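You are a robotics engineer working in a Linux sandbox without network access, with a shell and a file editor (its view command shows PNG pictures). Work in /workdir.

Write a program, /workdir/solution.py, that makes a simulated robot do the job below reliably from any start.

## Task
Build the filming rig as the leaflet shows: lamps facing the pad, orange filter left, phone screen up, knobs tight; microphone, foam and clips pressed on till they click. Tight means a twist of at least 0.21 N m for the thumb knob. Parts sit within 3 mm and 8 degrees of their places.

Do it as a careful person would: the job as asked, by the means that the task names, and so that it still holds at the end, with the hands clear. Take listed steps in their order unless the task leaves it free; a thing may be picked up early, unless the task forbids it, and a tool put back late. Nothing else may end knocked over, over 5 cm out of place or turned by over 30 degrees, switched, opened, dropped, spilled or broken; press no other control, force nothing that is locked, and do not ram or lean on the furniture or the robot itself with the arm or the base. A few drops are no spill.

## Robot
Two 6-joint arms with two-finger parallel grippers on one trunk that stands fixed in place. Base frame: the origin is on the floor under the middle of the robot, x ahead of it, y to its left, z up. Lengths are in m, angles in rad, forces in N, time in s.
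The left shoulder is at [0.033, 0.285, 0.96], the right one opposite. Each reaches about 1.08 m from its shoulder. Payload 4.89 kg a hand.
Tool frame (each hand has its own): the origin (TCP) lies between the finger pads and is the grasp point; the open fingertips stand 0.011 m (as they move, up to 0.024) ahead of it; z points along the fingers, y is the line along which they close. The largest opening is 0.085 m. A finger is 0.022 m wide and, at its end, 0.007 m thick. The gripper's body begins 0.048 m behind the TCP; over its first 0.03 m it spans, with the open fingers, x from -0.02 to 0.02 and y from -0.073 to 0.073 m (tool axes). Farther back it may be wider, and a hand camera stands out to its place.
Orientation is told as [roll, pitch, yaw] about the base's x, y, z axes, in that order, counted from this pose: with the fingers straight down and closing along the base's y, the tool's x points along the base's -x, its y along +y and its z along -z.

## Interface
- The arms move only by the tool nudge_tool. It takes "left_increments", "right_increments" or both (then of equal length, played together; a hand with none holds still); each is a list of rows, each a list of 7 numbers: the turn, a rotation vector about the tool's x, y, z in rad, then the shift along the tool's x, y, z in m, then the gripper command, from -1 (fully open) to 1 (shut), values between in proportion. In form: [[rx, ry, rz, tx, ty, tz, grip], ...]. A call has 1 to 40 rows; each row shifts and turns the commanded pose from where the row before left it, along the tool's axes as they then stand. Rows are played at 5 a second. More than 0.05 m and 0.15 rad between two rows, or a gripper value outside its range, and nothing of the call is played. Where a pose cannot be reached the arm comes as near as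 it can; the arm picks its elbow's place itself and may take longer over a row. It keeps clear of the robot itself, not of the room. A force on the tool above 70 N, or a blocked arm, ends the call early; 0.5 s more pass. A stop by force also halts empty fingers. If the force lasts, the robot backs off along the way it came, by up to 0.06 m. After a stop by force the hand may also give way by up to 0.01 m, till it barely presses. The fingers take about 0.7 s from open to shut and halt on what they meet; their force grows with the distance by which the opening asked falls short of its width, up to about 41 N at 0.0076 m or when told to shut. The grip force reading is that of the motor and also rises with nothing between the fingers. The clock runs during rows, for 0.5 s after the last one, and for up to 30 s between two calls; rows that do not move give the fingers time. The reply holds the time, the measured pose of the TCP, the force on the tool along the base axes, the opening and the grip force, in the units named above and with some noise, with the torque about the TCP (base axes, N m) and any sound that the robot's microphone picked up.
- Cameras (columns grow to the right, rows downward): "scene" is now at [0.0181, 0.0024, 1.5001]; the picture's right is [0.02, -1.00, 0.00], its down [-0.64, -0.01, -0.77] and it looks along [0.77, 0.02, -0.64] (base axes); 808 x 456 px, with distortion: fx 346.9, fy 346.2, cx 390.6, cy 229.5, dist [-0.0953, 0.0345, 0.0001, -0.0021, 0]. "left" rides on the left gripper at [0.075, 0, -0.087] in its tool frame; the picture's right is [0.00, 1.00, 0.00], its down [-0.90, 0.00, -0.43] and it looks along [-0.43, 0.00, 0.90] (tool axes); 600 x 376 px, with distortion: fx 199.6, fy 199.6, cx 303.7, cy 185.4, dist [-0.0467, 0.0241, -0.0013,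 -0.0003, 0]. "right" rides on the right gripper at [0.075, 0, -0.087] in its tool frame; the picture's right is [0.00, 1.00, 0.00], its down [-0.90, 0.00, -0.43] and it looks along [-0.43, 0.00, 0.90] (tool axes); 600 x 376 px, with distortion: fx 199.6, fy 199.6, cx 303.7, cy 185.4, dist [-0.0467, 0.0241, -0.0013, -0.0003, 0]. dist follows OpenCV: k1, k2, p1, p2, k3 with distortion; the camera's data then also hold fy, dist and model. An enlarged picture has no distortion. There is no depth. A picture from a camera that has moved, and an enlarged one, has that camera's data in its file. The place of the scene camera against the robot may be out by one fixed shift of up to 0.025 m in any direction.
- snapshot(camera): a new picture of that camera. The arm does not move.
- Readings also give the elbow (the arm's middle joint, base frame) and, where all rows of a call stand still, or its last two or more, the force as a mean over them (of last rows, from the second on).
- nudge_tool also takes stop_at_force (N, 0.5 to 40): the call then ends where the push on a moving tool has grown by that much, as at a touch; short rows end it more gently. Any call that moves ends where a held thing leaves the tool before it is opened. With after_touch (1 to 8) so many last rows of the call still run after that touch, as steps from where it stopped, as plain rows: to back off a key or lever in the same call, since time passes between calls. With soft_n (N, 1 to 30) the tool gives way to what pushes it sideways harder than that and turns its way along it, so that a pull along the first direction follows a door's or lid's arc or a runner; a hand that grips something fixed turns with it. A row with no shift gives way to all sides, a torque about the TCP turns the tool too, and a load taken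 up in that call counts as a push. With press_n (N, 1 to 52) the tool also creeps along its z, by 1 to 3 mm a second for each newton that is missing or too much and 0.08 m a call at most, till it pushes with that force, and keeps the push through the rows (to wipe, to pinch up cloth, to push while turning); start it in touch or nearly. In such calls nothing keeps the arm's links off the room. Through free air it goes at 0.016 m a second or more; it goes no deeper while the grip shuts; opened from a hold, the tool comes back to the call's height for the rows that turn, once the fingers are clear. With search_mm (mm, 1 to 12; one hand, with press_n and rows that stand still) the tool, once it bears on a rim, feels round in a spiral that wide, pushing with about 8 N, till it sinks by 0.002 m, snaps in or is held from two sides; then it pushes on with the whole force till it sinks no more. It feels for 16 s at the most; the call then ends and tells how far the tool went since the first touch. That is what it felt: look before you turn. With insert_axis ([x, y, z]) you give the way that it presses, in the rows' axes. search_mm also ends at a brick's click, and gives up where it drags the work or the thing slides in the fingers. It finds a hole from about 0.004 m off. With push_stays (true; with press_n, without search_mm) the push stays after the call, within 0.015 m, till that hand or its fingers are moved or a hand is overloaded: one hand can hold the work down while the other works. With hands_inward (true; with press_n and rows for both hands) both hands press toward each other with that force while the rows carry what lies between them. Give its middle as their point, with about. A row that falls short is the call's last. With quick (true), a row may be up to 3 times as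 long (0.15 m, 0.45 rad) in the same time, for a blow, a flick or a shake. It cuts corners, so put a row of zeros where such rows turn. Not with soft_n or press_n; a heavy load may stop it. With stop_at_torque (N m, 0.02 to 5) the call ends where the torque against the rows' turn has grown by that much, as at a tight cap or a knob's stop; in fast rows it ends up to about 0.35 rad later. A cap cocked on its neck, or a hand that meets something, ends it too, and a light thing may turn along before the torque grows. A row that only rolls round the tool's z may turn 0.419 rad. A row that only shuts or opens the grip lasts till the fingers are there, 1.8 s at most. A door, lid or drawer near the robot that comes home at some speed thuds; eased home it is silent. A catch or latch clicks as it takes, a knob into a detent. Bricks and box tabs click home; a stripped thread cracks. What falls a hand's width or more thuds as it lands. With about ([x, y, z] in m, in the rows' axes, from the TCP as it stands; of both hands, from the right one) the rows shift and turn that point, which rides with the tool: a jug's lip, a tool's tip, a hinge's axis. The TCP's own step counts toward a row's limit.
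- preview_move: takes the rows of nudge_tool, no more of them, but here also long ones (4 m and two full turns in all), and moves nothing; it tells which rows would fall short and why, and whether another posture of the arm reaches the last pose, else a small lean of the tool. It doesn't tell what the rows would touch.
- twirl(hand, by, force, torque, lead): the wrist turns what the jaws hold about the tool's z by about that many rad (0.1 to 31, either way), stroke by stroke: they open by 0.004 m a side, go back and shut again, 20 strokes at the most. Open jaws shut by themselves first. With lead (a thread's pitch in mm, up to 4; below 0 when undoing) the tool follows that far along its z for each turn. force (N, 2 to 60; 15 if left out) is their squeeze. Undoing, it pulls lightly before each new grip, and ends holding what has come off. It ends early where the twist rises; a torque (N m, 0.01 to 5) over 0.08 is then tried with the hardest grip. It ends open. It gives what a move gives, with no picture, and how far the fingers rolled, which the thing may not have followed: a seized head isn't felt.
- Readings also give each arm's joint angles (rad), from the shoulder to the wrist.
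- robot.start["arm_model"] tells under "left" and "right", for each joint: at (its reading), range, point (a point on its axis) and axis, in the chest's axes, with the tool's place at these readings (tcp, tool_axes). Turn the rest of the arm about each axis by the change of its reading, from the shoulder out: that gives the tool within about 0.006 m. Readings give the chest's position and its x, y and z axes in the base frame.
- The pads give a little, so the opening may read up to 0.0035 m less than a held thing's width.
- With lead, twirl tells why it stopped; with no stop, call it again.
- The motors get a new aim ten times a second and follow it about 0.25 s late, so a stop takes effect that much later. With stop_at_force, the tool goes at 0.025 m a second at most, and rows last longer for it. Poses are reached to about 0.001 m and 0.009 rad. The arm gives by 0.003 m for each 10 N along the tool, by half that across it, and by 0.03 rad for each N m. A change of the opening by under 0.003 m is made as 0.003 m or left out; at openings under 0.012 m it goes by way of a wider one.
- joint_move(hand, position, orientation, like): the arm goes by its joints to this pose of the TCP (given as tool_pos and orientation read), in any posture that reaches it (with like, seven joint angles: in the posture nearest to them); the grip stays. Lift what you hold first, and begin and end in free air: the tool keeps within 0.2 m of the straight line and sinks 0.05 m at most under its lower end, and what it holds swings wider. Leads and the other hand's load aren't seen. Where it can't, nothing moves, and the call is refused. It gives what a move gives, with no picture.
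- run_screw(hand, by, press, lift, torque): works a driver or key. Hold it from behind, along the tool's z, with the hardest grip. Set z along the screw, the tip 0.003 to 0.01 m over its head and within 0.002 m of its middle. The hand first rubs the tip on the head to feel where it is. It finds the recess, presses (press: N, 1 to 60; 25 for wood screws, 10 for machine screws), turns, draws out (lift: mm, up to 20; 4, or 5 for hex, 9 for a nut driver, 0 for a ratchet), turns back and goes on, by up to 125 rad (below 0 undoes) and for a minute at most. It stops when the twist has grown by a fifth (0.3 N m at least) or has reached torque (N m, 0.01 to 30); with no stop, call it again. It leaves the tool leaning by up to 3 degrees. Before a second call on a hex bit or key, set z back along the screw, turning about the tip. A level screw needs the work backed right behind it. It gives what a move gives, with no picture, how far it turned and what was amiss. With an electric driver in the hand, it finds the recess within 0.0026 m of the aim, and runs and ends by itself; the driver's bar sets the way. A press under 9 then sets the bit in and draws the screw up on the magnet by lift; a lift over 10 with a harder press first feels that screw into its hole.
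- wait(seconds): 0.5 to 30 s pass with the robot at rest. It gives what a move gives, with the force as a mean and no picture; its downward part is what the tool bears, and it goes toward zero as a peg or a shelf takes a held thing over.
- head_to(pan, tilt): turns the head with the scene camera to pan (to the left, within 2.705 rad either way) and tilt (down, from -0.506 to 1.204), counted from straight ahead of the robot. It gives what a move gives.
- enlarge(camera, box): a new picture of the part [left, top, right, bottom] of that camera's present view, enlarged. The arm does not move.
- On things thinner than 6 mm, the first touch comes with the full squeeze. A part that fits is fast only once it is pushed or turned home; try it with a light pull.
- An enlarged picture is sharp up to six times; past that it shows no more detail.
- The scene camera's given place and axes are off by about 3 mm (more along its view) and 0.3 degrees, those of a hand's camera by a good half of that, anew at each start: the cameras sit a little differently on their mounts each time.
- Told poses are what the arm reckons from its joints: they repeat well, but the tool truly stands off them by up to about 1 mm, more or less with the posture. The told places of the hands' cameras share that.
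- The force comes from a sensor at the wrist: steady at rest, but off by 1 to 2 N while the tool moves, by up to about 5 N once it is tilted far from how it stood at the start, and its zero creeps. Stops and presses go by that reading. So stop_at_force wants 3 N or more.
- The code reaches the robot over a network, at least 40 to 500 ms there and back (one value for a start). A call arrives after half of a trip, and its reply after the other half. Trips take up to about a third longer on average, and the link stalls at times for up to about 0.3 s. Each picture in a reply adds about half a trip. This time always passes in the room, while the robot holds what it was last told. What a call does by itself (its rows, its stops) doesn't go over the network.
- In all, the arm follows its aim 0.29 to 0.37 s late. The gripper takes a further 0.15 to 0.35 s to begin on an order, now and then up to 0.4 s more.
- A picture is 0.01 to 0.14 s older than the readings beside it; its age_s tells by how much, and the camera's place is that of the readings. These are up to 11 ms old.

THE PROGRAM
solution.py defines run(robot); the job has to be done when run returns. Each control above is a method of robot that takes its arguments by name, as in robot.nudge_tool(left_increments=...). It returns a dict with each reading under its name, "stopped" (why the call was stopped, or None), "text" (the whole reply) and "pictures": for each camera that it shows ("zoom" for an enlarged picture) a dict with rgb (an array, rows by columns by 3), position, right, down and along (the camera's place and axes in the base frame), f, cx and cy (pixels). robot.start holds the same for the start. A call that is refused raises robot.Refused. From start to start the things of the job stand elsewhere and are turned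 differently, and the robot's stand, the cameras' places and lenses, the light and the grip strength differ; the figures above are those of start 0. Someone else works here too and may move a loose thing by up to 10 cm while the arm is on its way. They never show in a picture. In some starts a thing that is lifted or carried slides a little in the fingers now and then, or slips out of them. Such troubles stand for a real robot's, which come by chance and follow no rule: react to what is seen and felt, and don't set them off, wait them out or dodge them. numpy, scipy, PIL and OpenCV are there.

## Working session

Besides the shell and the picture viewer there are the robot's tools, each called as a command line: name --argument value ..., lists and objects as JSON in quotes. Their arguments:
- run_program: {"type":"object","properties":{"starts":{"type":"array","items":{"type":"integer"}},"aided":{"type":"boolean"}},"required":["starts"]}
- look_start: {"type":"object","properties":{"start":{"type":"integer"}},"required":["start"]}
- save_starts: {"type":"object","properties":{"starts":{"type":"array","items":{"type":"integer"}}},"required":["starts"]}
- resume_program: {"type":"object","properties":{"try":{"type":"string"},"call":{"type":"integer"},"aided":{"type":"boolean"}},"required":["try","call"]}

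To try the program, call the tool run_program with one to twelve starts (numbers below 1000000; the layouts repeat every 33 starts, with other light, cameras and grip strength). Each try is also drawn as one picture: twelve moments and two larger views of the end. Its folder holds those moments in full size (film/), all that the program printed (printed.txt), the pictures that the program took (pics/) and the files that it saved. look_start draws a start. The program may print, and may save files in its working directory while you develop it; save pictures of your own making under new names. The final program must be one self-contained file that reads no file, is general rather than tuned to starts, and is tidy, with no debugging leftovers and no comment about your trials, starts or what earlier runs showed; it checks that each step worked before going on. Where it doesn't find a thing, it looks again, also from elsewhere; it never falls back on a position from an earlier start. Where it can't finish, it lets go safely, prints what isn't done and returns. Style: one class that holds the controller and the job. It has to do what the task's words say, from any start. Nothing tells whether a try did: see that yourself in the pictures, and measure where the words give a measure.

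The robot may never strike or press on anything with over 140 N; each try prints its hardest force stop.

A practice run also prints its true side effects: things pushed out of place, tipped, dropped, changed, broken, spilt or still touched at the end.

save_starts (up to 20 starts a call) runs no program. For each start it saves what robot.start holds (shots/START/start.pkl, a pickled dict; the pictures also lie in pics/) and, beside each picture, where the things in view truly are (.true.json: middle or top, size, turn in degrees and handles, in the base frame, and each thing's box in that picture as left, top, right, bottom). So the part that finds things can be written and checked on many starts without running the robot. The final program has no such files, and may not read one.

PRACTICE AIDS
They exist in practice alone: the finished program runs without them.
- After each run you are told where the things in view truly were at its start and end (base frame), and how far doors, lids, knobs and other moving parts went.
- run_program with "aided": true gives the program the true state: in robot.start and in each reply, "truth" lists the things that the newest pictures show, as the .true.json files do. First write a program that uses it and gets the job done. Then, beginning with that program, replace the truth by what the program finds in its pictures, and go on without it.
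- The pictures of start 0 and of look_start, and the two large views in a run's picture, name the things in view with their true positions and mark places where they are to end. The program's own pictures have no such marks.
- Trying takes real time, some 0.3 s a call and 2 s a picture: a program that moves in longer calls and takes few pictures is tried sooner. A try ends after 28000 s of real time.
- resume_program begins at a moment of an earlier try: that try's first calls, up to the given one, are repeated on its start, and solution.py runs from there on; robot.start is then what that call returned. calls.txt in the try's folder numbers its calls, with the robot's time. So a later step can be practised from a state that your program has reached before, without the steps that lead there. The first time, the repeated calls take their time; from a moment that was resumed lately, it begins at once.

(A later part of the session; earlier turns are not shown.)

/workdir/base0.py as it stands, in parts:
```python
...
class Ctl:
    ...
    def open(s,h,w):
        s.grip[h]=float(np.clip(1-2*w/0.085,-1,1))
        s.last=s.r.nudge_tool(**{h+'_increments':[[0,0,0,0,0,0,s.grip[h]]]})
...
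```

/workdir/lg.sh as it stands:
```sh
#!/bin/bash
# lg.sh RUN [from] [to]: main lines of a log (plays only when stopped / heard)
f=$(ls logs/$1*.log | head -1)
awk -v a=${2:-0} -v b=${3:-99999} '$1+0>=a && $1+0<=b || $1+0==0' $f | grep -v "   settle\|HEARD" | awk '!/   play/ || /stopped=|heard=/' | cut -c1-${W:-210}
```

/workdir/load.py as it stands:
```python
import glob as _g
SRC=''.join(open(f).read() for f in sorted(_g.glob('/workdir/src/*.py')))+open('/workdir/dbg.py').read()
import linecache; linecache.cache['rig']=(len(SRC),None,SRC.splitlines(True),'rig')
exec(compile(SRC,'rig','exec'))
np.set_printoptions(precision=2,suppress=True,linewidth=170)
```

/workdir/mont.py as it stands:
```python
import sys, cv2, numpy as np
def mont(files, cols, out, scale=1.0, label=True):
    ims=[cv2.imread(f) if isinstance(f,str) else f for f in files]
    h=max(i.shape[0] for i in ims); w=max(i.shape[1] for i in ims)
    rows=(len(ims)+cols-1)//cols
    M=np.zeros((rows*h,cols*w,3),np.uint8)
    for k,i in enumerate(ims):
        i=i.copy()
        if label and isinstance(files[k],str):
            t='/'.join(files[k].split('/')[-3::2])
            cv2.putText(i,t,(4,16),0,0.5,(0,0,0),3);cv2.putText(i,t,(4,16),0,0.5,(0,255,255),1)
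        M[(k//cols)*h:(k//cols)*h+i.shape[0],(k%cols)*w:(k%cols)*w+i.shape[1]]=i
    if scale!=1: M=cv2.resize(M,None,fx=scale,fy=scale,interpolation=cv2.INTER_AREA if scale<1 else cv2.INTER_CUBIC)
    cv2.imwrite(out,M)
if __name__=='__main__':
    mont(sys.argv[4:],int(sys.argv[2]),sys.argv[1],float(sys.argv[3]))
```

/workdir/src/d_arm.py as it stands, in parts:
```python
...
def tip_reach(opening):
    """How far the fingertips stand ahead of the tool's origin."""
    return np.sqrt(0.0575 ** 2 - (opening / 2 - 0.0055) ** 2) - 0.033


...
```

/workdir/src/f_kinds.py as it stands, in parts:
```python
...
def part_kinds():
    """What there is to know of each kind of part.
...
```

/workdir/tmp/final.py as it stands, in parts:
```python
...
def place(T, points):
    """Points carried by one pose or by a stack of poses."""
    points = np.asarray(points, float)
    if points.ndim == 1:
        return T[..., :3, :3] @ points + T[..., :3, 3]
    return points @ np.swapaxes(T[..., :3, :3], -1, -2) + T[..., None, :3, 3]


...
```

```bash
cd /workdir && sed -n '/def peek/,/def stroke/p' src/o_act.py
```

```text
    def peek(self, hand, tool, host, point, radius):
        """Measures the host around that point, looking past the held part from two sides with the tool turned as given."""
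        around = (point - place(tool @ hand.hold, hand.load.shape.middle)) * [1, 1, 0]
        offsets = np.array(list(product(*[np.arange(-3, 4) * 0.018] * 2, (0.012, 0.03, 0.055))))
        poses = shifted(np.tile(tool, (len(offsets), 1, 1)), around + offsets)
        poses = poses[reach_room(hand.name, poses) > 0.002]
        poses = poses[self.clearance(hand, poses, self.outline(hand)) > 7 * MM]
        others, sigma = self.others(host), np.array([0.002, 0.002, 0.001, 0.006, 0.006, 0.01])
        if len(poses) > 1:
            insights = np.array([insight(host.shape, host.pose, self.imagine(hand, T, point, radius), others, point) for T in poses])
            spreads = np.linalg.inv(insights[:, None] + insights + np.diag(sigma ** -2.0))[..., [0, 1, 2], [0, 1, 2]] @ [1, 1, 0.3]
            away = np.linalg.norm(poses[:, :3, 3] - tool[:3, 3] - around, axis=1)
            costs = np.log(spreads) + 3 * (away[:, None] + away) + 9 * np.eye(len(poses))
            views = []
            for T in poses[list(np.unravel_index(costs.argmin(), costs.shape))]:
                self.travel(hand, T)
                views.append(self.shoot(hand, point, radius))
                self.note_hold(hand, views[-1])
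            log("  peek spread %.2f" % (1000 * np.sqrt(spreads.flat[costs.argmin()])))  #D
        else:
            views = self.look_around(hand, point, radius + 0.02, 0.22, 2, 0.3)
        T, support = refine(host.shape, host.pose, views, sigma, others, pivot=place(inv(host.pose), point))
        log("host", host.kind.name, len(views), "support %.2f" % support, "d", 1000 * (place(T @ inv(host.pose), point) - point), "r", np.degrees(rotvec(T[:3, :3] @ host.pose[:3, :3].T)), "lean", np.degrees(T[:2, 2])); show("host", views, [(host.shape, T)], others)  #D
        if support < 0.45:
            raise Trouble("the rig is not where it was")
        self.relocate(host, T)

    def seat(self, spot):
        """Where the part of that place is to end, and the way from there to where it is free."""
        host = spot.host.part.pose
        T = host @ spot.at
        if spot.posts:
            left, right = (place(post.part.pose, 0.1505 * Z) for post in spot.posts)
            T = pose((left + right) / 2, turn_onto(T[:3, 0], (right - left) * [1, 1, 0]) @ T[:3, :3])
        return T, host[:3, :3] @ spot.way

    def goal(self, spot):
        """Where the part of that place is let go, and the way from there to where it is free."""
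        seat, way = self.seat(spot)
        return shifted(seat, spot.drop), way - spot.drop

    def best_like(self, hand, spot, like):
        """Of the part's like turns in its seat, the one nearest to the given one that suits the way it is held."""
        (seat, way), likes = self.seat(spot), like_turns(hand.load.kind.turns)
        likes = likes[self.suits(hand, seat @ likes, [unit(way) * 1.5 * MM + spot.drop, way, way + HOVER * Z])]
        if not len(likes):
            self.put_down(hand)
            raise Trouble("it has to be gripped anew", look=False)
        return likes[np.abs(likes - like).sum((1, 2)).argmin()]

    def line_up(self, hand, spot, like, aside):
        """Measures the seat and the held part and brings the part exactly before its seat, or that far aside of it.

        Gives the pose that it is to reach.
        """
        radius = 0.05 if spot.posts else max(0.05, hand.load.shape.high[:2].max() + 0.02)
        for _ in range(3):
            like, (seat, way) = self.best_like(hand, spot, like), self.seat(spot)
            marks = [(post.part, place(post.part.pose, 0.16 * Z)) for post in spot.posts]
            for mark, point in marks or [(spot.host.part, seat[:3, 3] + way[2] * Z)]:
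                self.peek(hand, shifted(seat @ like, way + HOVER * Z) @ inv(hand.hold), mark, point, radius)
            target = shifted(self.seat(spot)[0] @ like, spot.host.part.pose[:3, :3] @ aside)
            self.travel(hand, shifted(target, way + HOVER * Z) @ inv(hand.hold))
            if self.measure_hold(hand):
                break
        target = target @ inv(like) @ self.best_like(hand, spot, like)
        goal = shifted(target, way + HOVER * Z) @ inv(hand.hold)
        if np.abs(goal - hand.aim).max() > 0.03:
            self.travel(hand, goal)
        self.settle(hand, goal, Z, hand.hold[:3, 3])
        return target

    def slide_in(self, hand, spot, target):
        """Moves the held part into its seat, and feels around for it if it is stopped at the mouth. Tells whether it got in."""
        way, tool, lamp = self.seat(spot)[1], target @ inv(hand.hold), spot.kind == "lamp"
        slack = spot.slack if lamp else max(spot.slack, 0.3 * way[2])

        def short():
            return ((self.measured(hand) @ hand.hold)[:3, 3] - target[:3, 3]) @ unit(way)

        hand.retreat, hand.views = [shifted(tool, way), shifted(tool, way + HOVER * Z)], []
        if lamp:
            touched = not self.creep(hand, shifted(hand.aim, -(HOVER + 4 * MM) * Z), 4, MM) and self.reply["stopped"]
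            log("DOWN", bool(touched), offset(self, hand, target))  #D
            if not touched or self.measured(hand)[2, 3] > tool[2, 3] + 3 * MM:
                del hand.retreat[0]
                return False
            tool[2, 3] = hand.retreat[0][2, 3] = hand.aim[2, 3] - 0.4 * MM
            self.play(hand, hand.retreat[:1], 3)
        self.creep(hand, shifted(tool, -0.008 * unit(way)), 8 if lamp else 6, 1.3 * MM)
        log("IN", "short %.1f" % (1000 * short()), offset(self, hand, target))  #D
        if short() > slack:
            self.play(hand, [], 1, press_n=10, search_mm=3, insert_axis=(-unit(way) @ hand.aim[:3, :3]).tolist())
            log("IN searched", "short %.1f" % (1000 * short()), offset(self, hand, target))  #D
            if spot.host.kind == "lamp":
                spot.host.fast = spot.host.part.pressed = False
        hand.retreat[0] = shifted(hand.aim, way - (short() - MM) * unit(way))
        return -0.012 < short() < slack

    def insert(self, hand, spot, like):
        """Guides the held part into its seat. Where that fails, it measures anew, and then tries a little to each side."""
        for aside in 1.3 * MM * np.array([0 * Z, 0 * Z, X, -X, Y, -Y]):
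            if self.slide_in(hand, spot, self.line_up(hand, spot, like, aside)):
                return
            self.draw_back(hand)
        self.put_down(hand)
        raise Trouble("it does not go in", look=False)

    def push(self, hand, force, out=Z):
        """Presses against that direction with that force, and eases off again."""
        self.creep(hand, shifted(hand.aim, -force * 0.7 * MM * out), force, MM)
        log("PUSHED", force, self.reading(hand, "ft_force"))  #D
        self.play(hand, line(hand.aim, self.measured(hand), 0.003))

    def press_home(self, thing, spot, force):
        """Presses a part that stands in its seat further in, with the shut fingers of the hand that can do it more upright."""
        out, balls = unit(self.seat(spot)[1]), hand_balls(0)
        point = place(thing.pose, thing.shape.high * Z) if out[2] > 0.5 else place(thing.pose, 0.022 * Z) + 0.031 * out
        hands = sorted(self.hands.values(), key=lambda hand: np.linalg.norm(hand.aim[:3, 3] - point))
        for tilt, hand in product(np.radians([0, 15, -15, 30, -30, 45, -45]), hands):
            tools = np.array([pose(point, rot(yaw * Z) @ rot(tilt * Y) @ DOWN) @ pose(-tip_reach(0) * Z - 0.008 * np.sign(tilt) * X)
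                              for yaw in np.radians(np.arange(0, 360, 15))])
            tools = tools[reach_room(hand.name, shifted(tools, 0.015 * out)) > 0.002]
            tools = tools[np.minimum(self.clearance(hand, tools, balls, self.obstacles(thing)),
                                     self.clearance(hand, shifted(tools, 0.004 * out), balls)) > 2 * MM]
            if len(tools):
                break
        else:
            raise Trouble("the fingers can't get at it")
        tool = tools[np.abs(tools - hand.aim).sum((1, 2)).argmin()]
        self.clear_way(hand)
        self.set_gap(hand, 0)
        self.travel(hand, shifted(tool, 0.015 * out))
        hand.retreat = [hand.aim, shifted(hand.aim, 0.015 * Z)]
        self.creep(hand, shifted(tool, -0.015 * out), 5, 1.3 * MM)
        self.push(hand, force, out)
        log("PRESSED", spot.name, 1000 * (self.measured(hand) - tool)[:3, 3] @ out)  #D
        self.draw_back(hand)
        self.relocate(thing, shifted(thing.pose, -(self.misfit(spot, thing, thing.pose)[0] @ out) * out))

    def stroke(self, hand, knob):
```

```bash
cd /workdir && ls logs | tr '\n' ' '; echo; for f in logs/02[0-4]*.log logs/01[5-9]*.log; do echo "== $f $(grep -c ' pick ' $f) picks"; grep -n "left the tool\|SLID" $f | cut -c1-170; done 2>/dev/null | head -120
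```

```text
012_start15.log 014_start15.log 016_start15.log 017_start15.log 018_start15.log 019_start0.log 019_start15.log 019_start26.log 019_start7.log 020_start0.log 020_start1.log 020_start2.log 020_start26.log 020_start3.log 020_start7.log 021_start0.log 021_start26.log 021_start3.log 021_start7.log 022_start0.log 022_start11.log 022_start26.log 022_start29.log 022_start3.log 022_start7.log 024_start11.log 024_start26.log 024_start29.log 024_start3.log exp15.log 
== logs/020_start0.log 3 picks
== logs/020_start1.log 10 picks
== logs/020_start2.log 18 picks
231: 164   341    play right 1 {} miss [ 0.4 -0.5  0.2] [0.  0.1 0.1] F [ 2.   1.8 -0.7] open 28.5 stopped=stopped in row 1 (right hand): the held thing left the tool; th
== logs/020_start26.log 15 picks
1046: 783  2064    play left 14 {} miss [0.2 0.6 0.4] [ 0.1 -0.   0. ] F [-0.9  0.3  0.3] open 0.0 stopped=stopped in row 13 (left hand): the held thing left the tool; th
== logs/020_start3.log 6 picks
== logs/020_start7.log 12 picks
594: 445   950    play left 31 {} miss [0.4 0.3 0. ] [ 0.  -0.2  0.1] F [ 0.  -0.9 -1.8] open 41.6 stopped=stopped in row 31 (left hand): the held thing left the tool; th
== logs/021_start0.log 4 picks
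84:  56   158    play left 6 {} miss [3.4 0.2 5.1] [ 0.3 -0.   0.1] F [0.6 0.4 1.3] open 28.7 stopped=stopped in row 4 (left hand): the held thing left the tool; the comm
294: 197   507    play right 1 {} miss [ 0.4 -0.2  0.1] [-0.2 -0.1  0.1] F [0.3 0.9 0.5] open 22.8 stopped=stopped in row 1 (right hand): the held thing left the tool; th
== logs/021_start26.log 9 picks
== logs/021_start3.log 7 picks
145: 102   300    play right 1 {} miss [ 0.2 -0.8 -0.1] [-0.3  0.  -0.2] F [-0.5 -0.7 -0.2] open 26.3 stopped=stopped in row 1 (right hand): the held thing left the tool;
146: 103   301    play right 9 {'stop_at_force': 20} miss [  0.1  -0.1 -18.7] [0. 0. 0.] F [-0.7 -0.7 -0.4] open 30.0 stopped=stopped in row 3 (right hand): the held thin
== logs/021_start7.log 7 picks
== logs/022_start0.log 19 picks
155: 112   270    play right 1 {} miss [-0.2 -0.2  0.1] [ 0.1 -0.2  0.1] F [-0.2 -0.1 -0.3] open 25.7 stopped=stopped in row 1 (right hand): the held thing left the tool;
== logs/022_start11.log 19 picks
1069: 808  2063    play right 9 {} miss [ 0.3 -0.3  0. ] [ 0.1  0.2 -0.1] F [1.3 0.5 0.3] open 32.5 stopped=stopped in row 8 (right hand): the held thing left the tool; t
== logs/022_start26.log 12 picks
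== logs/022_start29.log 5 picks
154: 118   332    play right 27 {'stop_at_force': 6} miss [-0.1  0.4 25.4] [-0.2  0.1 -0. ] F [0.4 0.5 2.9] open 25.5 stopped=stopped in row 6 (right hand): the held thin
320: 250   743    play right 16 {} miss [-0.8  7.2 -0. ] [ 0.6 -0.4 -0. ] F [ 0.4 -0.6 -0.7] open 0.0 stopped=stopped in row 14 (right hand): the held thing left the tool
== logs/022_start3.log 21 picks
== logs/022_start7.log 17 picks
154: 113   281    play right 1 {} miss [-0.3  0.1 -0.7] [ 0.1 -0.1  0.1] F [ 0.6 -0.4  0.3] open 26.0 stopped=stopped in row 1 (right hand): the held thing left the tool;
== logs/024_start11.log 19 picks
235: 180   469 hold [0.98 0.78 0.96 0.97 0.98 0.89] d [2.2 0.1 2.9] r [-0.3  3.  -0.1] open 40.0 4 SLID
915: 705  1826 hold [1.   0.74 1.   0.86 0.74 0.55] d [-1.1 -0.  -0.3] r [-0.1  2.1  0.1] open 70.7 1 SLID
== logs/024_start26.log 22 picks
319: 236   629 hold [0.99 0.78 0.98 0.99 0.91 0.75] d [-1.8  0.1  1.8] r [-0.  -2.3 -0.1] open 27.0 2 SLID
605: 464  1228    play left 9 {'stop_at_force': 20} miss [ 0.4 -0.5  0. ] [ 0.1 -0.3  0.3] F [-0.6  0.3 -1.2] open 52.4 stopped=stopped in row 9 (left hand): the held thi
865: 668  1827 hold [0.89 0.77 0.89 0.88 0.83 0.79] d [ 0.4 -0.   1.1] r [-0.3  2.3  0.1] open 30.8 1 SLID
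1183: 907  2477 hold [1.   0.76 0.74 1.   0.88 0.9 ] d [-1.2 -0.  -1.3] r [  0.1 -17.1   0.1] open 70.7 4 SLID
== logs/024_start29.log 14 picks
382: 291   761 hold [0.99 0.75 0.99 0.99 0.96 0.7 ] d [-0.3  0.9 -0.1] r [-2.3 -1.5  0.2] open 35.3 1 SLID
435: 328   850 hold [0.97 0.69 0.95 0.97 0.94 0.96] d [1.  0.9 0.5] r [-2.9  0.4  0.2] open 35.7 1 SLID
571: 431  1128    play left 34 {} miss [52.6 56.7 38.2] [ 1.1 -1.5 27.6] F [-0.2  0.5 -0.5] open 46.4 stopped=stopped in row 24 (left hand): the held thing left the tool;
== logs/024_start3.log 19 picks
70:  51   163    play left 32 {} miss [ 0.5  0.1 -0.2] [0.2 0.1 0. ] F [ 0.3  0.1 -0.2] open 43.7 stopped=stopped in row 32 (left hand): the held thing left the tool; the
213: 162   454    play right 1 {} miss [0.4 0.1 0.1] [ 0.1 -0.2 -0.2] F [ 0.1 -0.5 -0.3] open 27.8 stopped=stopped in row 1 (right hand): the held thing left the tool; th
263: 201   556 hold [0.99 0.61 0.68 0.98 0.99 0.72] d [ 0.5 -0.1  2.8] r [ 0.3 -7.7  0. ] open 40.0 4 SLID
433: 335   885 hold [1.   0.67 1.   1.   0.79 0.97] d [-0.1  1.2 -0.5] r [-3.2  0.8  0.2] open 35.5 1 SLID
1047: 804  2156 hold [0.97 0.74 0.97 0.95 0.57 0.88] d [-0.7 -0.  -0.1] r [-0.   1.7 -0. ] open 70.7 1 SLID
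== logs/016_start15.log 5 picks
== logs/017_start15.log 15 picks
== logs/018_start15.log 2 picks
== logs/019_start0.log 6 picks
== logs/019_start15.log 18 picks
== logs/019_start26.log 4 picks
426: 331   749    play left 5 {} miss [-0.8  1.6 -6.2] [ 0.2  0.4 -0. ] F [-0.3 -0.2  0.5] open 0.0 stopped=stopped in row 4 (left hand): the held thing left the tool; th
528: 454  1074    play left 23 {} miss [155.9  49.7  57.7] [ 3.4  3.2 72.9] F [-0.4  0.   0.2] open 22.4 stopped=stopped in row 7 (left hand): the held thing left the too
== logs/019_start7.log 0 picks
```

```bash
cd /workdir && W=200 ./lg.sh 024_start3 40 53 | grep -v "recheck\|shares" | tail -22; W=200 ./lg.sh 024_start26 440 466 | grep -v "recheck\|shares"| tail -36; sed -n 60,92p src/d_arm.py; cat dev.py | head -60
```

```text
   0     0 ==== checkpoint base real 14 cpu 7
  42   132 inspect pad support 0.93 of [0.93 0.93] [0.75 0.75] d [ 0.7  0.2 -1. ] r [-0.4 -0.1 -0.1] at [892. 299. 754.] up [-0.01 -0.    1.  ] low 746.7
  42   132 PLAN pad 0.95 left 1 tilt [0.46 0.  ] w 58.20
  45   143 pick pad left gap 78.2 support 1.00 d [-0.4 -0.4  0.2] r [ 0.2 -0.2 -0.1]
  50   154 hold [0.96 0.96] d [0.6 0.1 0.2] r [-0.2  0.1 -0.3] open 58.1 1 
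  51   163    play left 32 {} miss [ 0.5  0.1 -0.2] [0.2 0.1 0. ] F [ 0.3  0.1 -0.2] open 43.7 stopped=stopped in row 32 (left hand): the held thing left the tool; the commanded pose is now the measur
  52   165 TROUBLE it slipped out of the fingers
  52   165 ==== checkpoint pad real 148 cpu 46
   0     0 ==== checkpoint base real 15 cpu 8
 441  1170 pick bridge left gap 82.8 support 0.90 d [0.9 1.4 0.3] r [-0.1 -0.2  0.1]
 446  1182 hold [0.93 0.83 0.82 0.82 0.83 0.83] d [ 1.1 -0.  -0.8] r [ 0.   0.1 -0.1] open 63.1 1 
 448  1190 hold [0.93 0.83 0.83 0.84 0.84 0.83] d [-0.2  0.1 -0.4] r [ 0.1 -0.  -0.1] open 63.1 2 
 450  1196    play left 18 {'stop_at_force': 4} miss [0.3 0.3 3.4] [ 0.3 -0.2  0.1] F [-0.3  0.2 -0.7] open 63.1 stopped=stopped in row 17 (left hand): FORCE
 450  1196 PUT off [-0.5  0.1  0.3] r [-0.   0.4  0.1] F [-0.3  0.2 -0.7]
 456  1207 inspect bridge support 0.87 of [0.87 0.87] [0.82 0.82] d [-1.2  0.3 -0.5] r [ 0.  -0.1  0. ] at [736. 139. 746.] up [-0.01  0.    1.  ] low 738.8
 456  1207 PLAN bridge 3.05 left 1 tilt [29.58 30.  ] w 62.80
 459  1214 pick bridge left gap 82.8 support 0.92 d [-0.  -0.2  0.1] r [-0.1 -0.  -0.2]
 464  1228    play left 9 {'stop_at_force': 20} miss [ 0.4 -0.5  0. ] [ 0.1 -0.3  0.3] F [-0.6  0.3 -1.2] open 52.4 stopped=stopped in row 9 (left hand): the held thing left the tool; the commanded po
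 465  1230 TROUBLE it slipped out of the fingers
 465  1230 ==== checkpoint bridge real 660 cpu 103
    q, stretch = joints_of(hand, T)
    return np.min([0.812 - stretch, stretch - 0.3, 0.15 * (3.0 - np.abs(q[..., 5])),
                   0.15 * (1.2 - np.abs(q[..., 4] - np.pi / 2))], 0)


def tip_reach(opening):
    """How far the fingertips stand ahead of the tool's origin."""
    return np.sqrt(0.0575 ** 2 - (opening / 2 - 0.0055) ** 2) - 0.033


def hand_balls(opening):
    """Balls (x, y, z, radius) that cover the hand; the first FINGER_BALLS are its fingertips."""
    half, tip = opening / 2 / MM, tip_reach(opening) / MM
    finger = [(x, half + y, tip - z, 0) for x, z in ((-10, 0), (0, 0), (10, 0), (-11, 2), (11, 2)) for y in (0, 7.3)]
    finger += [(x, half + 3.7, tip - z, 3.7) for x in (-7.3, 0, 7.3) for z in (4, 11, 18, 26, 33)]
    finger += [(x, half + 9.5, tip - z, 4) for x in (-3.5, 3.5) for z in (12, 21, 30)]
    inner, outer = np.array([half + 7.5, tip - 45]), np.array([half + 24, tip - 51])
    links = [(x, *(inner + k * ([13, -89] - inner)), 8) for x in (-11, 0, 11) for k in (0, 0.3, 0.6)]
    links += [(x, *(outer + k * ([64, -70 - 0.26 * opening / MM] - outer)), 9)
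              for x in (-6, 6) for k in (0, 0.25, 0.5, 0.75, 1)]
    links += [(0, half + 14, tip - 42, 9), (0, 45, -92, 14)]
    fingers = [(x, s * y, z, r) for group in (finger, links) for s in (-1, 1) for x, y, z, r in group]
    body = [(0, y, z, r) for y, z, r in ((-10, -70, 21), (10, -70, 21), (-18, -92, 28), (18, -92, 28))]
    body += [(0, 0, z, 42) for z in (-125, -150, -175)] + [(-38, y, z, 19) for y in (-8, 8) for z in (-98, -116)]
    body += [(84, 0, -106, 25), (60, 0, -118, 12)]
    return np.array(fingers + body) * MM


FINGER_BALLS = 62
HAND_MIDDLE, HAND_RADIUS = np.array([0, 0, -0.09]), 0.135


def line(A, B, step=0.02):
import sys; sys.path.insert(0,'/workdir')
import load
from load import *
import pickle,glob,json,time
from mont import mont
NAMES={'rig base':'base','linen stage pad':'pad','shoe lamp':'lamp','lamp battery':'battery','orange lamp filter':'orange filter','blue lamp filter':'blue filter','rig upright':'upright','phone bridge':'bridge','phone':'phone','microphone':'microphone','foam windshield':'foam','thumb knob':'knob','phone clip':'clip'}
def truth(s):
    out=[]
    for c in ('scene','left','right'):
        for t in json.load(open(f'/workdir/shots/{s%33}/pics/000_{c}.true.json'))['things']:
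            if t['name'] in NAMES and not any(o['centre']==t['centre'] for o in out): out.append(dict(t,kind=NAMES[t['name']]))
    return out
def view_of(v,cam=None):
    w=make_view(dict(rgb=v['rgb'],f=v['f'],cx=v['centre'][0]+.5,cy=v['centre'][1]+.5),v['pose'] if cam is None else cam); w.tool=v['tool']; return w
def overlay(view,things,scale=1,labels=()):
    im=cv2.resize(view.rgb[...,::-1],None,fx=scale,fy=scale,interpolation=cv2.INTER_CUBIC)
    for sh,T in things:
        i=visible_edges(sh,T,view)
        for u,v in (project(view,place(T,sh.edge[i]))[0]+.5)*scale-.5: cv2.circle(im,(int(u*8),int(v*8)),5,(0,255,0),-1,cv2.LINE_AA,3)
    return im
_tips=None
def survey_of(s):
    global _tips
    _tips=_tips or fixture_shapes()['fingertips']
    d=pickle.load(open(f'/workdir/data/s{s}.pkl','rb')); M={}
    for h in SIDE:
        v=view_of(d[h]['pics'][0]); T,_=refine(_tips,v.tool,[v],[.003]*3+[.004]*3,reaches=(5,4,3,2,1.2,.7,.4)); M[h]=inv(T)@v.pose
    V=[]
    for i,v in enumerate(d['survey']):
        h='right' if i<9 else 'left'; w=view_of(v,v['tool']@M[h]); w.hand=h; V.append(w)
    return V
STARTS=sorted(int(f.split('/s')[-1][:-4]) for f in glob.glob('/workdir/data/s*.pkl'))
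def ortho(V,z,x0=.55,x1=1.1,y0=-.62,y1=.72,res=.001):
    xs=np.arange(x1,x0,-res); ys=np.arange(y1,y0,-res)
    P=np.stack(np.broadcast_arrays(xs[:,None],ys[None],z),-1); best=np.full(P.shape[:2],-1.); im=np.zeros(P.shape,np.uint8)
    for v in V:
        px=project(v,P)[0]; q=-unit(P-v.pose[:3,3])[...,2]*in_frame(v,px); m=q>np.maximum(best,0)
        im[m]=cv2.remap(v.rgb[...,::-1].copy(),px.astype(np.float32),None,cv2.INTER_LINEAR)[m]; best[m]=q[m]
    return im
def toneview(v):
    col={'red':(0,0,255),'orange':(0,128,255),'yellow':(0,255,255),'green':(0,255,0),'blue':(255,0,0),'white':(255,255,255),'dark':(160,0,160),'hole':(0,0,0)}
    im=np.full(v.rgb.shape,110.)
    for t,c in col.items():
        a=np.clip(v.tones[...,TONES.index(t)]/50,0,1)[...,None]; im=im*(1-a)+a*np.array(c)
    return im.astype(np.uint8)
def grainview(v):
    g=v.grain; h=np.dstack([(np.arctan2(g[...,1],g[...,0])+np.pi)*90/np.pi,np.full(g.shape[:2],255),np.linalg.norm(g,axis=2)*255]).astype(np.uint8); return cv2.cvtColor(h,cv2.COLOR_HSV2BGR)

def load_ov(f,models=None):
    """views, poses of an overlay pickle"""
    import pickle,cv2,load
    vs,Ts=pickle.load(open(f,'rb')); out=[]
    for v in vs:
        bl=[] if models is None else [(models[n],T) for n,T in zip(('finger','finger','palm'),v['blockers'])]
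        w=load.make_view(dict(rgb=cv2.imdecode(v['rgb'],1),f=v['f'],cx=v['centre'][0]+.5,cy=v['centre'][1]+.5),v['pose'],bl); w.tool=v['tool']; out.append(w)
    return out,Ts

_K=[]
def builder(run,call=None):
    """a RigBuilder without robot, from a checkpoint"""
```

```bash
cd /workdir && ls runs/024_start29 runs/024_start29/film | head -40; ls runs/024_start29/ov | awk -F_ '$1>=420 && $1<=475' | tr '\n' ' '; OMP_NUM_THREADS=1 python - <<'E'
from dev import *
import pickle
K=part_kinds()
for run,pat,k in (('024_start29','0430_hold','bridge'),('024_start3','0050_hold','pad'),('024_start26','0446_hold','bridge'),('024_start26','0514_hold','bridge'),('024_start11','0056_hold','pad')):
    for f in glob.glob(f'runs/{run}/ov/{pat}*.pkl'):
        vs,Ts=pickle.load(open(f,'rb'))
        T=Ts[0]; c=place(T,K[k].shape.corners)
        print(run,k,'origin',np.round(1000*T[:3,3],1),'up',np.round(T[:3,2],2),'tip',1000*tip_reach(0.06))
E
```

```text
runs/024_start29:
calls.txt
ck
film
film.png
ov
pics
printed.txt
solution.py

runs/024_start29/film:
00_0s.png
01_49s.png
02_78s.png
03_168s.png
04_250s.png
05_374s.png
06_471s.png
07_656s.png
08_910s.png
09_1183s.png
10_1317s.png
11_1531s.png
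0420_inspect.pkl 0420_inspect0.jpg 0420_inspect1.jpg 0424_pick.pkl 0424_pick0.jpg 0430_hold.pkl 0430_hold0.jpg 0468_base.pkl 0468_base0.jpg 0468_base1.jpg 0468_result.pkl 0468_result0.jpg 0468_result1.jpg 0468_survey.pkl 0468_survey0.jpg 0468_survey1.jpg 0468_survey10.jpg 0468_survey11.jpg 0468_survey12.jpg 0468_survey13.jpg 0468_survey14.jpg 0468_survey2.jpg 0468_survey3.jpg 0468_survey4.jpg 0468_survey5.jpg 0468_survey6.jpg 0468_survey7.jpg 0468_survey8.jpg 0468_survey9.jpg 0472_inspect.pkl 0472_inspect0.jpg 0472_inspect1.jpg 024_start29 bridge origin [-0.3 -0.1 17.5] up [ 0.01  0.   -1.  ] tip 19.019227214559805
024_start3 pad origin [ 0.6  0.1 22.1] up [-0. -0. -1.] tip 19.019227214559805
024_start26 bridge origin [ 7.1 -0.  21. ] up [-0.  0. -1.] tip 19.019227214559805
024_start26 bridge origin [  7.1 -26.3  29.9] up [ 0.26 -0.   -0.97] tip 19.019227214559805
024_start11 pad origin [-20.9   0.   25.1] up [-0.06 -0.   -1.  ] tip 19.019227214559805
```

```bash
cd /workdir && python mont.py tmp/m.png 2 1.2 runs/024_start29/ov/0472_inspect0.jpg runs/024_start29/ov/0472_inspect1.jpg runs/024_start29/ov/0468_base0.jpg runs/024_start29/ov/0468_base1.jpg; tail -30 runs/024_start29/printed.txt | cut -c1-400 | tail -8
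```

```text
Not done, as no grip serves: bridge, left knob, right knob, phone, left clip, right clip.
```

View /workdir/tmp/m.png

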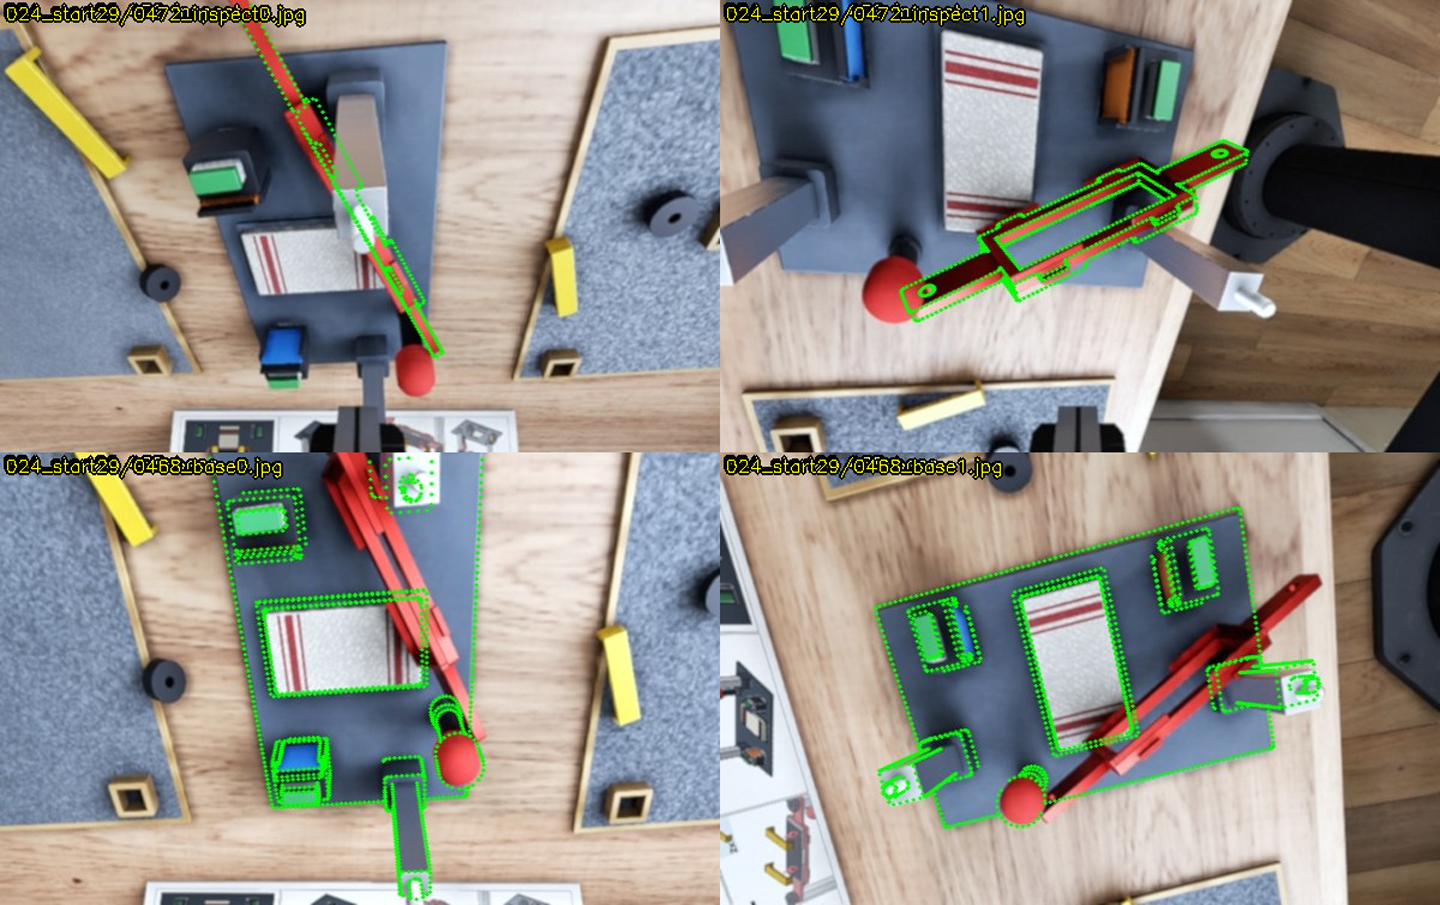

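```bash
cd /workdir && W=200 ./lg.sh 022_start11 808 900 | grep -v "recheck\|settle\|RESULT" | head -30; ls runs/022_start11/ov | awk -F_ '$1>=808' | grep -v survey | grep jpg | tr '\n' ' '; cat src/e_find.py
```

```text
   0     0 ==== checkpoint base real 8 cpu 5
 808  2063    play right 9 {} miss [ 0.3 -0.3  0. ] [ 0.1  0.2 -0.1] F [1.3 0.5 0.3] open 32.5 stopped=stopped in row 8 (right hand): the held thing left the tool; the commanded pose is now the measur
 809  2064 TROUBLE it slipped out of the fingers
 809  2064 ==== checkpoint phone real 1156 cpu 121
 840  2128 rig [0.63 0.68] d [-0.4  0.1 -2.8] r [ 0.4  0.4 -0.6]
 844  2168 base 0.66 d [ 0.5 -1.5 -0. ] r [0.  0.  0.5] at [759.  41. 762.] up [ 0.01 -0.01  1.  ] low 741.2
 850  2180   shares [0.26 0.45 0.38 0.  ] [ 0.26  0.45  0.38 -1.  ]
 850  2180 stock phone at [764.  21. 773.] up [-0.1  -0.05 -0.99] low 761.2 
 854  2214 inspect phone support 0.82 of [0.61 0.37 0.74 0.82 0.78] [0.38 0.   0.54 0.61 0.57] d [-0.5  1.3 -7.4] r [5.9 6.3 1.5] at [763.  22. 766.] up [-0.    0.06 -1.  ] low 759.3
 854  2214 TROUBLE no grip serves
 854  2214 ==== checkpoint phone real 1270 cpu 183
 858  2224 inspect phone support 0.85 of [0.85 0.48] [0.58 0.  ] d [0.8 0.4 0. ] r [-0.6  0.1  0.1] at [764.  22. 766.] up [-0.    0.05 -1.  ] low 759.7
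 858  2224 TROUBLE no grip serves
 858  2224 ==== checkpoint phone real 1275 cpu 185
 890  2293 rig [0.67 0.67] d [ 0.5  0.9 -2.1] r [ 0.4  0.4 -0.5]
 894  2332 base 0.76 d [-0.6  1.1 -0. ] r [ 0.  -0.   0.4] at [759.  42. 762.] up [ 0.01 -0.01  1.  ] low 740.8
0844_base0.jpg 0844_base1.jpg 0844_result0.jpg 0844_result1.jpg 0850_result0.jpg 0850_result1.jpg 0850_result2.jpg 0854_inspect0.jpg 0854_inspect1.jpg 0858_inspect0.jpg 0858_inspect1.jpg 0894_base0.jpg 0894_base1.jpg 0894_result0.jpg 0894_result1.jpg 0900_result0.jpg 0900_result1.jpg 0900_result2.jpg 0906_result0.jpg 0906_result1.jpg 0906_result2.jpg 0910_inspect0.jpg 0910_inspect1.jpg 0914_inspect0.jpg 0914_inspect1.jpg 0918_inspect0.jpg 0918_inspect1.jpg 0954_base0.jpg 0954_base1.jpg 0954_result0.jpg 0954_result1.jpg 0960_result0.jpg 0960_result1.jpg 0960_result2.jpg 0964_inspect0.jpg 0964_inspect1.jpg 0968_inspect0.jpg 0968_inspect1.jpg 0972_inspect0.jpg 0972_inspect1.jpg 

# ---------------------------------------------------------------- finding things

EDGE_WORTH = 10 * MM


def aspect(shape, sight):
    """Evenly drawn samples of the skin and the edges that show from that side, and what each kind adds up to."""
    if sight not in shape.aspects:
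        toward = unit(np.array(sight, float))
        front1, front2 = shape.face1 @ toward, shape.face2 @ toward
        outline = (front1 * front2 < 0) | shape.sharp & (np.maximum(front1, front2) > 0.02)
        lengths = shape.pitch * shape.weight * outline * np.linalg.norm(np.cross(shape.tangent, toward), axis=1)
        areas = (1.5 * shape.pitch) ** 2 * np.maximum(shape.skin_normal @ toward, 0)
        drawn = []
        for points, weights in ((shape.skin, areas), (shape.probe, EDGE_WORTH * lengths)):
            front = np.flatnonzero(weights)
            weights[front[hidden(shape, points[front], shape.middle + toward)]] = 0
            drawn += [np.searchsorted(np.cumsum(weights), (0.3 + 0.618034 * np.arange(250)) % 1 * weights.sum()), weights.sum()]
        shape.aspects[sight] = drawn
    return shape.aspects[sight]


def evidence(shape, poses, views, samples=250):
    """How much of the pictures each pose of the shape accounts for, and the most that it could.

    Matching tones count by their area and matching edges by their length.
    """
    gained, possible, seen = np.zeros((3, len(poses)))
    middles = place(poses, shape.middle)
    for view in views:
        pixels, depth = project(view, middles)
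        near = np.flatnonzero(in_frame(view, pixels, -0.6 * view.f * shape.radius / depth[:, None]))
        local = (inv(view.pose) @ poses[near]).astype(np.float32)
        sights = (6 * unit(inv(local)[:, :3, 3] - shape.middle)).round().astype(int)
        _, first, groups = np.unique(sights @ [1, 16, 256], return_index=True, return_inverse=True)
        for group, sight in enumerate(sights[first]):
            members = groups == group
            skin, area, edge, length = aspect(shape, tuple(sight))
            skin, edge = skin[:samples // 2], edge[:samples]
            turn, count = local[members, :3, :3].transpose(1, 0, 2), len(skin)
            x, y, z = turn @ np.vstack([shape.skin[skin], shape.edge[edge]]).T.astype(np.float32) + local[members, :3, 3].T[..., None]
            x, y = x / np.maximum(z, 0.01), y / np.maximum(z, 0.01)
            column, row = ((view.f * u + (float(middle) + 0.5)).astype(np.int32) for u, middle in zip((x, y), view.centre))
            height, width = view.free.shape
            shown = (column > 0) & (column < width) & (row > 0) & (row < height)
            cells = (row * width + column) * shown
            free = view.free.take(cells) & shown
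            dx, dy, dz = turn @ shape.tangent[edge].T.astype(np.float32)
            dx, dy = dx - x[:, count:] * dz, dy - y[:, count:] * dz
            grain = view.grain.reshape(-1, 2).take(cells[:, count:], 0)
            aligned = (grain[..., 0] * (dx * dx - dy * dy) + grain[..., 1] * 2 * dx * dy) / (dx * dx + dy * dy + 1e-6)
            tones = view.tones.take(cells[:, :count] * len(TONES) + shape.skin_tone[skin])
            gained[near[members]] += (area / 50 * np.mean(tones * free[:, :count], 1)
                                      + length * np.mean((aligned - 0.2) * free[:, count:], 1))
            possible[near[members]] += area * shown[:, :count].mean(1) + 0.8 * length * shown[:, count:].mean(1)
            seen[near[members]] += shown.mean(1)
    return gained / (seen + 0.3), possible / (seen + 0.3)


def sampled(views, maps, points):
    """The mean of the views' maps at the points; zero where no view shows them."""
    total, seen = np.zeros((2,) + points.shape[:-1], np.float32)
    for view, values in zip(views, maps):
        pixels = project(view, points)[0]
        shown = in_frame(view, pixels)
        column, row = pixels[shown].round().astype(int).T
        total[shown] += values[row, column]
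        seen += shown
    return total / np.maximum(seen, 1)


def likely_spots(views, tone, size, area, count):
    """Places within the area (lowest and highest x, y) where the views show a patch of that tone and size."""
    cell = 2.5 * MM
    grid = np.stack(np.meshgrid(np.arange(area[0][0], area[1][0], cell), np.arange(area[0][1], area[1][1], cell),
                                [MAT + 0.015], indexing="ij"), -1)[:, :, 0]
    total = sampled(views, [np.maximum(view.tones[..., TONES.index(tone)], 0) / 50 * view.free for view in views], grid)
    total = cv2.GaussianBlur(total, (0, 0), 0.4 * size / cell)
    spots, least = [], max(0.15 * total.max(), 0.002)
    while len(spots) < count and total.max() > least:
        spots.append(grid[np.unravel_index(total.argmax(), total.shape)])
        total[np.linalg.norm(grid - spots[-1], axis=-1) < size] = 0
    return spots


def wood_border(views, poses, wood, other):
    """How well each pose puts the one row of points on bare wood and their partners on something cooler."""
    warmth = sampled(views, [np.log(view.soft[..., 0] / view.soft[..., 2]) for view in views], place(poses, np.vstack([wood, other])))
    return np.clip(warmth[..., :len(wood)] - warmth[..., len(wood):], -0.05, 0.2).mean(-1)


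def tray_pose(views, middle):
    """The pose of the tray of felt that lies somewhere around that middle."""
    border = np.array([p for a in np.linspace(-0.9, 0.9, 6) for s in (-1, 1) for p in ((a, s, 1), (s, a, 1))])
    felt = np.array([0.15, 0.135, 0.008])
    for step, (rows, columns), turn in ((0.008, (15, 21), 0.04), (0.003, (5, 5), 0.015)):
        offsets = step * np.array(list(product(range(-rows, rows + 1), range(-columns, columns + 1), [0])))
        poses = np.concatenate([shifted(np.tile(pose(middle, rot(yaw * Z)), (len(offsets), 1, 1)), offsets)
                                for yaw in np.arange(-0.16, 0.17, turn)])
        best = poses[wood_border(views, poses, border * (felt + [step, step, 0]), border * (felt - [step, step, 0])).argmax()]
        middle = best[:3, 3]
    return best


def leaflet_pose(views, middle):
    """Where the wood behind the trays gives way to the white foot of the leaflet, or else to what was not seen."""
    poses = np.array([pose(middle + x * X, rot(yaw * Z)) for x in np.arange(0.19, 0.36, 0.004) for yaw in np.arange(-0.26, 0.27, 0.02)])
    foot = np.arange(-0.13, 0.13, 0.004)[:, None] * Y
    return poses[wood_border(views, poses, foot - 0.005 * X, foot + 0.003 * X).argmax()]


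def relief(things):
    """A function that gives the height of the table, or of these things on it, under points."""
    def cells(points):
        return np.clip(((points[..., :2] - [0.4, -0.8]) / (2.5 * MM)).astype(np.int32), 0, 639)

    heights = np.full((640, 640), TABLE, np.float32)
    for points in sorted((place(thing.pose, solid) for thing in things for solid in thing.shape.solids), key=lambda p: p[:, 2].max()):
        cv2.fillConvexPoly(heights, cv2.convexHull(cells(points)), points[:, 2].max())
    heights = cv2.erode(heights, np.ones((3, 3))).T
    return lambda points: heights[tuple(np.moveaxis(cells(points), -1, 0))]


def resting(shape, turns, spots, ground):
    """Poses with these rotations that have their middles over the spots and rest at that height or on that relief."""
    poses = np.tile(np.eye(4), (len(turns), 1, 1))
    poses[:, :3, :3] = turns
    poses[:, :2, 3] = (np.asarray(spots)[..., :3] - turns @ shape.middle)[:, :2]
    if callable(ground):
        points = place(poses, shape.edge[::len(shape.edge) // 90 + 1])
        poses[:, 2, 3] = (ground(points) - points[..., 2]).max(1)
    else:
        poses[:, 2, 3] = ground - (turns[:, 2] @ shape.corners.T).min(1)
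    return poses


def ways_to_lie(ups, turns, step):
    """Rotations that bring one of these directions of a shape upward, at every step of the compass that looks different."""
    return np.array([rot(Z * np.radians(yaw)) @ turn_onto(up, Z)
                     for up in ups for yaw in range(0, 360 // turns if abs(up[2]) > 0.99 else 360, step)])


def scatter(shape, poses, steps):
    """The poses, each shifted to every point of a level grid."""
    offsets = max(3 * MM, shape.radius / 15) * np.array([(x, y, 0) for x, y in product(range(-steps, steps + 1), repeat=2)
                                                         if x * x + y * y <= steps * (steps + 1)])
    return shifted(np.repeat(poses[:, None], len(offsets), 1), offsets).reshape(-1, 4, 4)


def distinct(shape, poses, scores, count, apart=None):
    """The best poses, of which no two are alike."""
    marks = place(poses, shape.middle + shape.radius * np.eye(3))
    scores, chosen = scores.copy(), []
    while len(chosen) < count and scores.max() > -np.inf:
        chosen.append(scores.argmax())
        scores[np.abs(marks - marks[chosen[-1]]).max((1, 2)) < (apart or 0.3 * shape.radius)] = -np.inf
    return poses[chosen]


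def climb(shape, poses, views, lean, grounds):
    """Picks the best of many guesses and improves them by random trial, resting at one of these heights or on a relief; gives the best few."""
    random = np.random.default_rng(1)
    scores = np.concatenate([worth(shape, part, views, 40) for part in np.array_split(poses, len(poses) // 20000 + 1)])
    best = np.argsort(-scores)[:3000]
    poses = distinct(shape, poses[best], scores[best], 80)
    stride = max(2.5 * MM, shape.radius / 20)
    for scale, count in ((1, 50), (1, 30), (0.7, 20), (0.5, 15), (0.35, 6), (0.2, 6)):
        tries = 2400 // max(len(poses), 20)
        trial = np.repeat(poses, tries, 0)
        moves = random.normal(size=(len(trial), 6)) * scale * [stride, stride, 0, lean, lean, stride / shape.radius]
        trial = resting(shape, rot(moves[:, 3:]) @ trial[:, :3, :3], place(trial, shape.middle) + moves[:, :3],
                        grounds if callable(grounds) else random.choice(grounds, len(trial))).reshape(-1, tries, 4, 4)
        trial[:, 0] = poses
        scores = worth(shape, trial.reshape(-1, 4, 4), views, 90).reshape(-1, tries)
        poses = distinct(shape, trial[np.arange(len(poses)), scores.argmax(1)], scores.max(1), count)
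    return poses


def worth(shape, poses, views, samples=250):
    """The evidence for each pose beyond what any background gives."""
    gained, possible = evidence(shape, poses, views, samples)
    return gained - 0.1 * possible


def showing(views, shape, T):
    """The views that show most of the shape at that pose."""
    shares = [in_frame(view, project(view, place(T, shape.edge[::5]))[0]).mean() for view in views]
    return [views[k] for k in np.argsort(shares)[::-1][:4] if shares[k] > 0.3 * max(shares)]


def laid_flat(shape, T, ups):
    """The nearest pose with one of these sides straight up, set on the table or a tray if it is that near."""
    up = max((T[:3, :3] @ way for way in ups), key=lambda way: way[2])
    turn = turn_onto(up, Z) @ T[:3, :3]
    T = pose(place(T, shape.middle) - turn @ shape.middle, turn)
    lifts = np.array([TABLE, MAT]) - place(T, shape.corners)[:, 2].min()
    lift = lifts[np.abs(lifts).argmin()]
    return shifted(T, lift * Z * (abs(lift) < 4 * MM))


def best_fit(shape, guesses, views, ups, lean, grounds):
    """The pose that the views bear out best, starting from the guesses; with its merit."""
    fits = [(guesses[0], 0.0)]
    for T in climb(shape, guesses, views, lean, grounds):
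        near = showing(views, shape, T)
        leaning, support = refine(shape, T, near, [0.002, 0.002, 0.003 if callable(grounds) else 0.001] + [0.5 * lean + 0.003] * 2 + [0.05])
        fits.append((leaning, merit(shape, leaning, near, support)))
        flat, support = refine(shape, laid_flat(shape, leaning, ups), near, [0.002, 0.002, 0.0005, 1e-4, 1e-4, 0.05])
        fits.append((flat, 1.1 * merit(shape, flat, near, support)))
    return max(fits, key=lambda fit: fit[1])


def merit(shape, T, views, support):
    """How well a fitted pose does by both tones and sharp edges, from 0 to 1."""
    gained, possible = evidence(shape, T[None], views)
    return np.clip(gained[0] / max(possible[0], 1e-9) + 0.1, 0, 1) ** 0.5 * support


def search(kind, views, spots, steps=5):
    """The best pose of a part of that kind near the spots, and the share of it that the views show."""
    turns = ways_to_lie(kind.ups, kind.turns, 10 if kind.shape.radius > 0.05 else 15)
    guesses = np.concatenate([resting(kind.shape, turns, spot, np.mean(kind.grounds)) for spot in spots])
    guesses = scatter(kind.shape, guesses, steps * (1 + (len(kind.ups) == 1)))
    return best_fit(kind.shape, guesses, views, all_ups(kind), 0.1 * (kind.name != "base"), kind.grounds)


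def rummage(kind, views, spots, spreads, ground):
    """Like search, for a part that may have fallen on other things and lie any way up, about that far from one of the spots."""
    random, turns, guesses = np.random.default_rng(len(spots)), ways_to_lie([Z, -Z, X, -X, Y, -Y], 1, 3), []
    turns = turns[np.abs(turns[:, 2] @ np.array(all_ups(kind)).T).max(1) > 0.9]
    for _ in range(20):
        picks = random.integers(len(spots), size=10000)
        leans = random.normal(size=(len(picks), 3)) * [1, 1, 0] * random.choice([0, 0.15, 0.5], (len(picks), 1))
        middles = np.array(spots)[picks] + random.normal(size=(len(picks), 3)) * np.array(spreads)[picks, None]
        guesses.append(resting(kind.shape, rot(leans) @ random.choice(turns, len(picks)), middles, ground))
    return best_fit(kind.shape, np.concatenate(guesses), views, all_ups(kind), 0.1, ground)


def wander(shape, T, views, frame, spread):
    """The likeliest poses of a part that may have shifted and turned from that pose, by about that spread in the frame's axes."""
    random, best = np.random.default_rng(2), T[None]
    for scales, tries, count in (([0.25, 1], 400 * np.count_nonzero(spread), 12), ([0.25], 120, 6), ([0.08], 120, 3)):
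        moves = random.normal(size=(tries * len(best), 6)) * spread * random.choice(scales, (tries * len(best), 6))
        motions = np.tile(np.eye(4), (len(moves), 1, 1))
        motions[:, :3, :3], motions[:, :3, 3] = rot(moves[:, 3:]), moves[:, :3]
        trial = np.concatenate([best, frame @ motions @ inv(frame) @ np.repeat(best, tries, 0)])
        best = distinct(shape, trial, worth(shape, trial, views, 120), count, 3 * MM)
    return best


def all_ups(kind):
    return [rot(Z * 2 * np.pi * k / kind.turns) @ up for up in kind.ups for k in range(kind.turns)]
```

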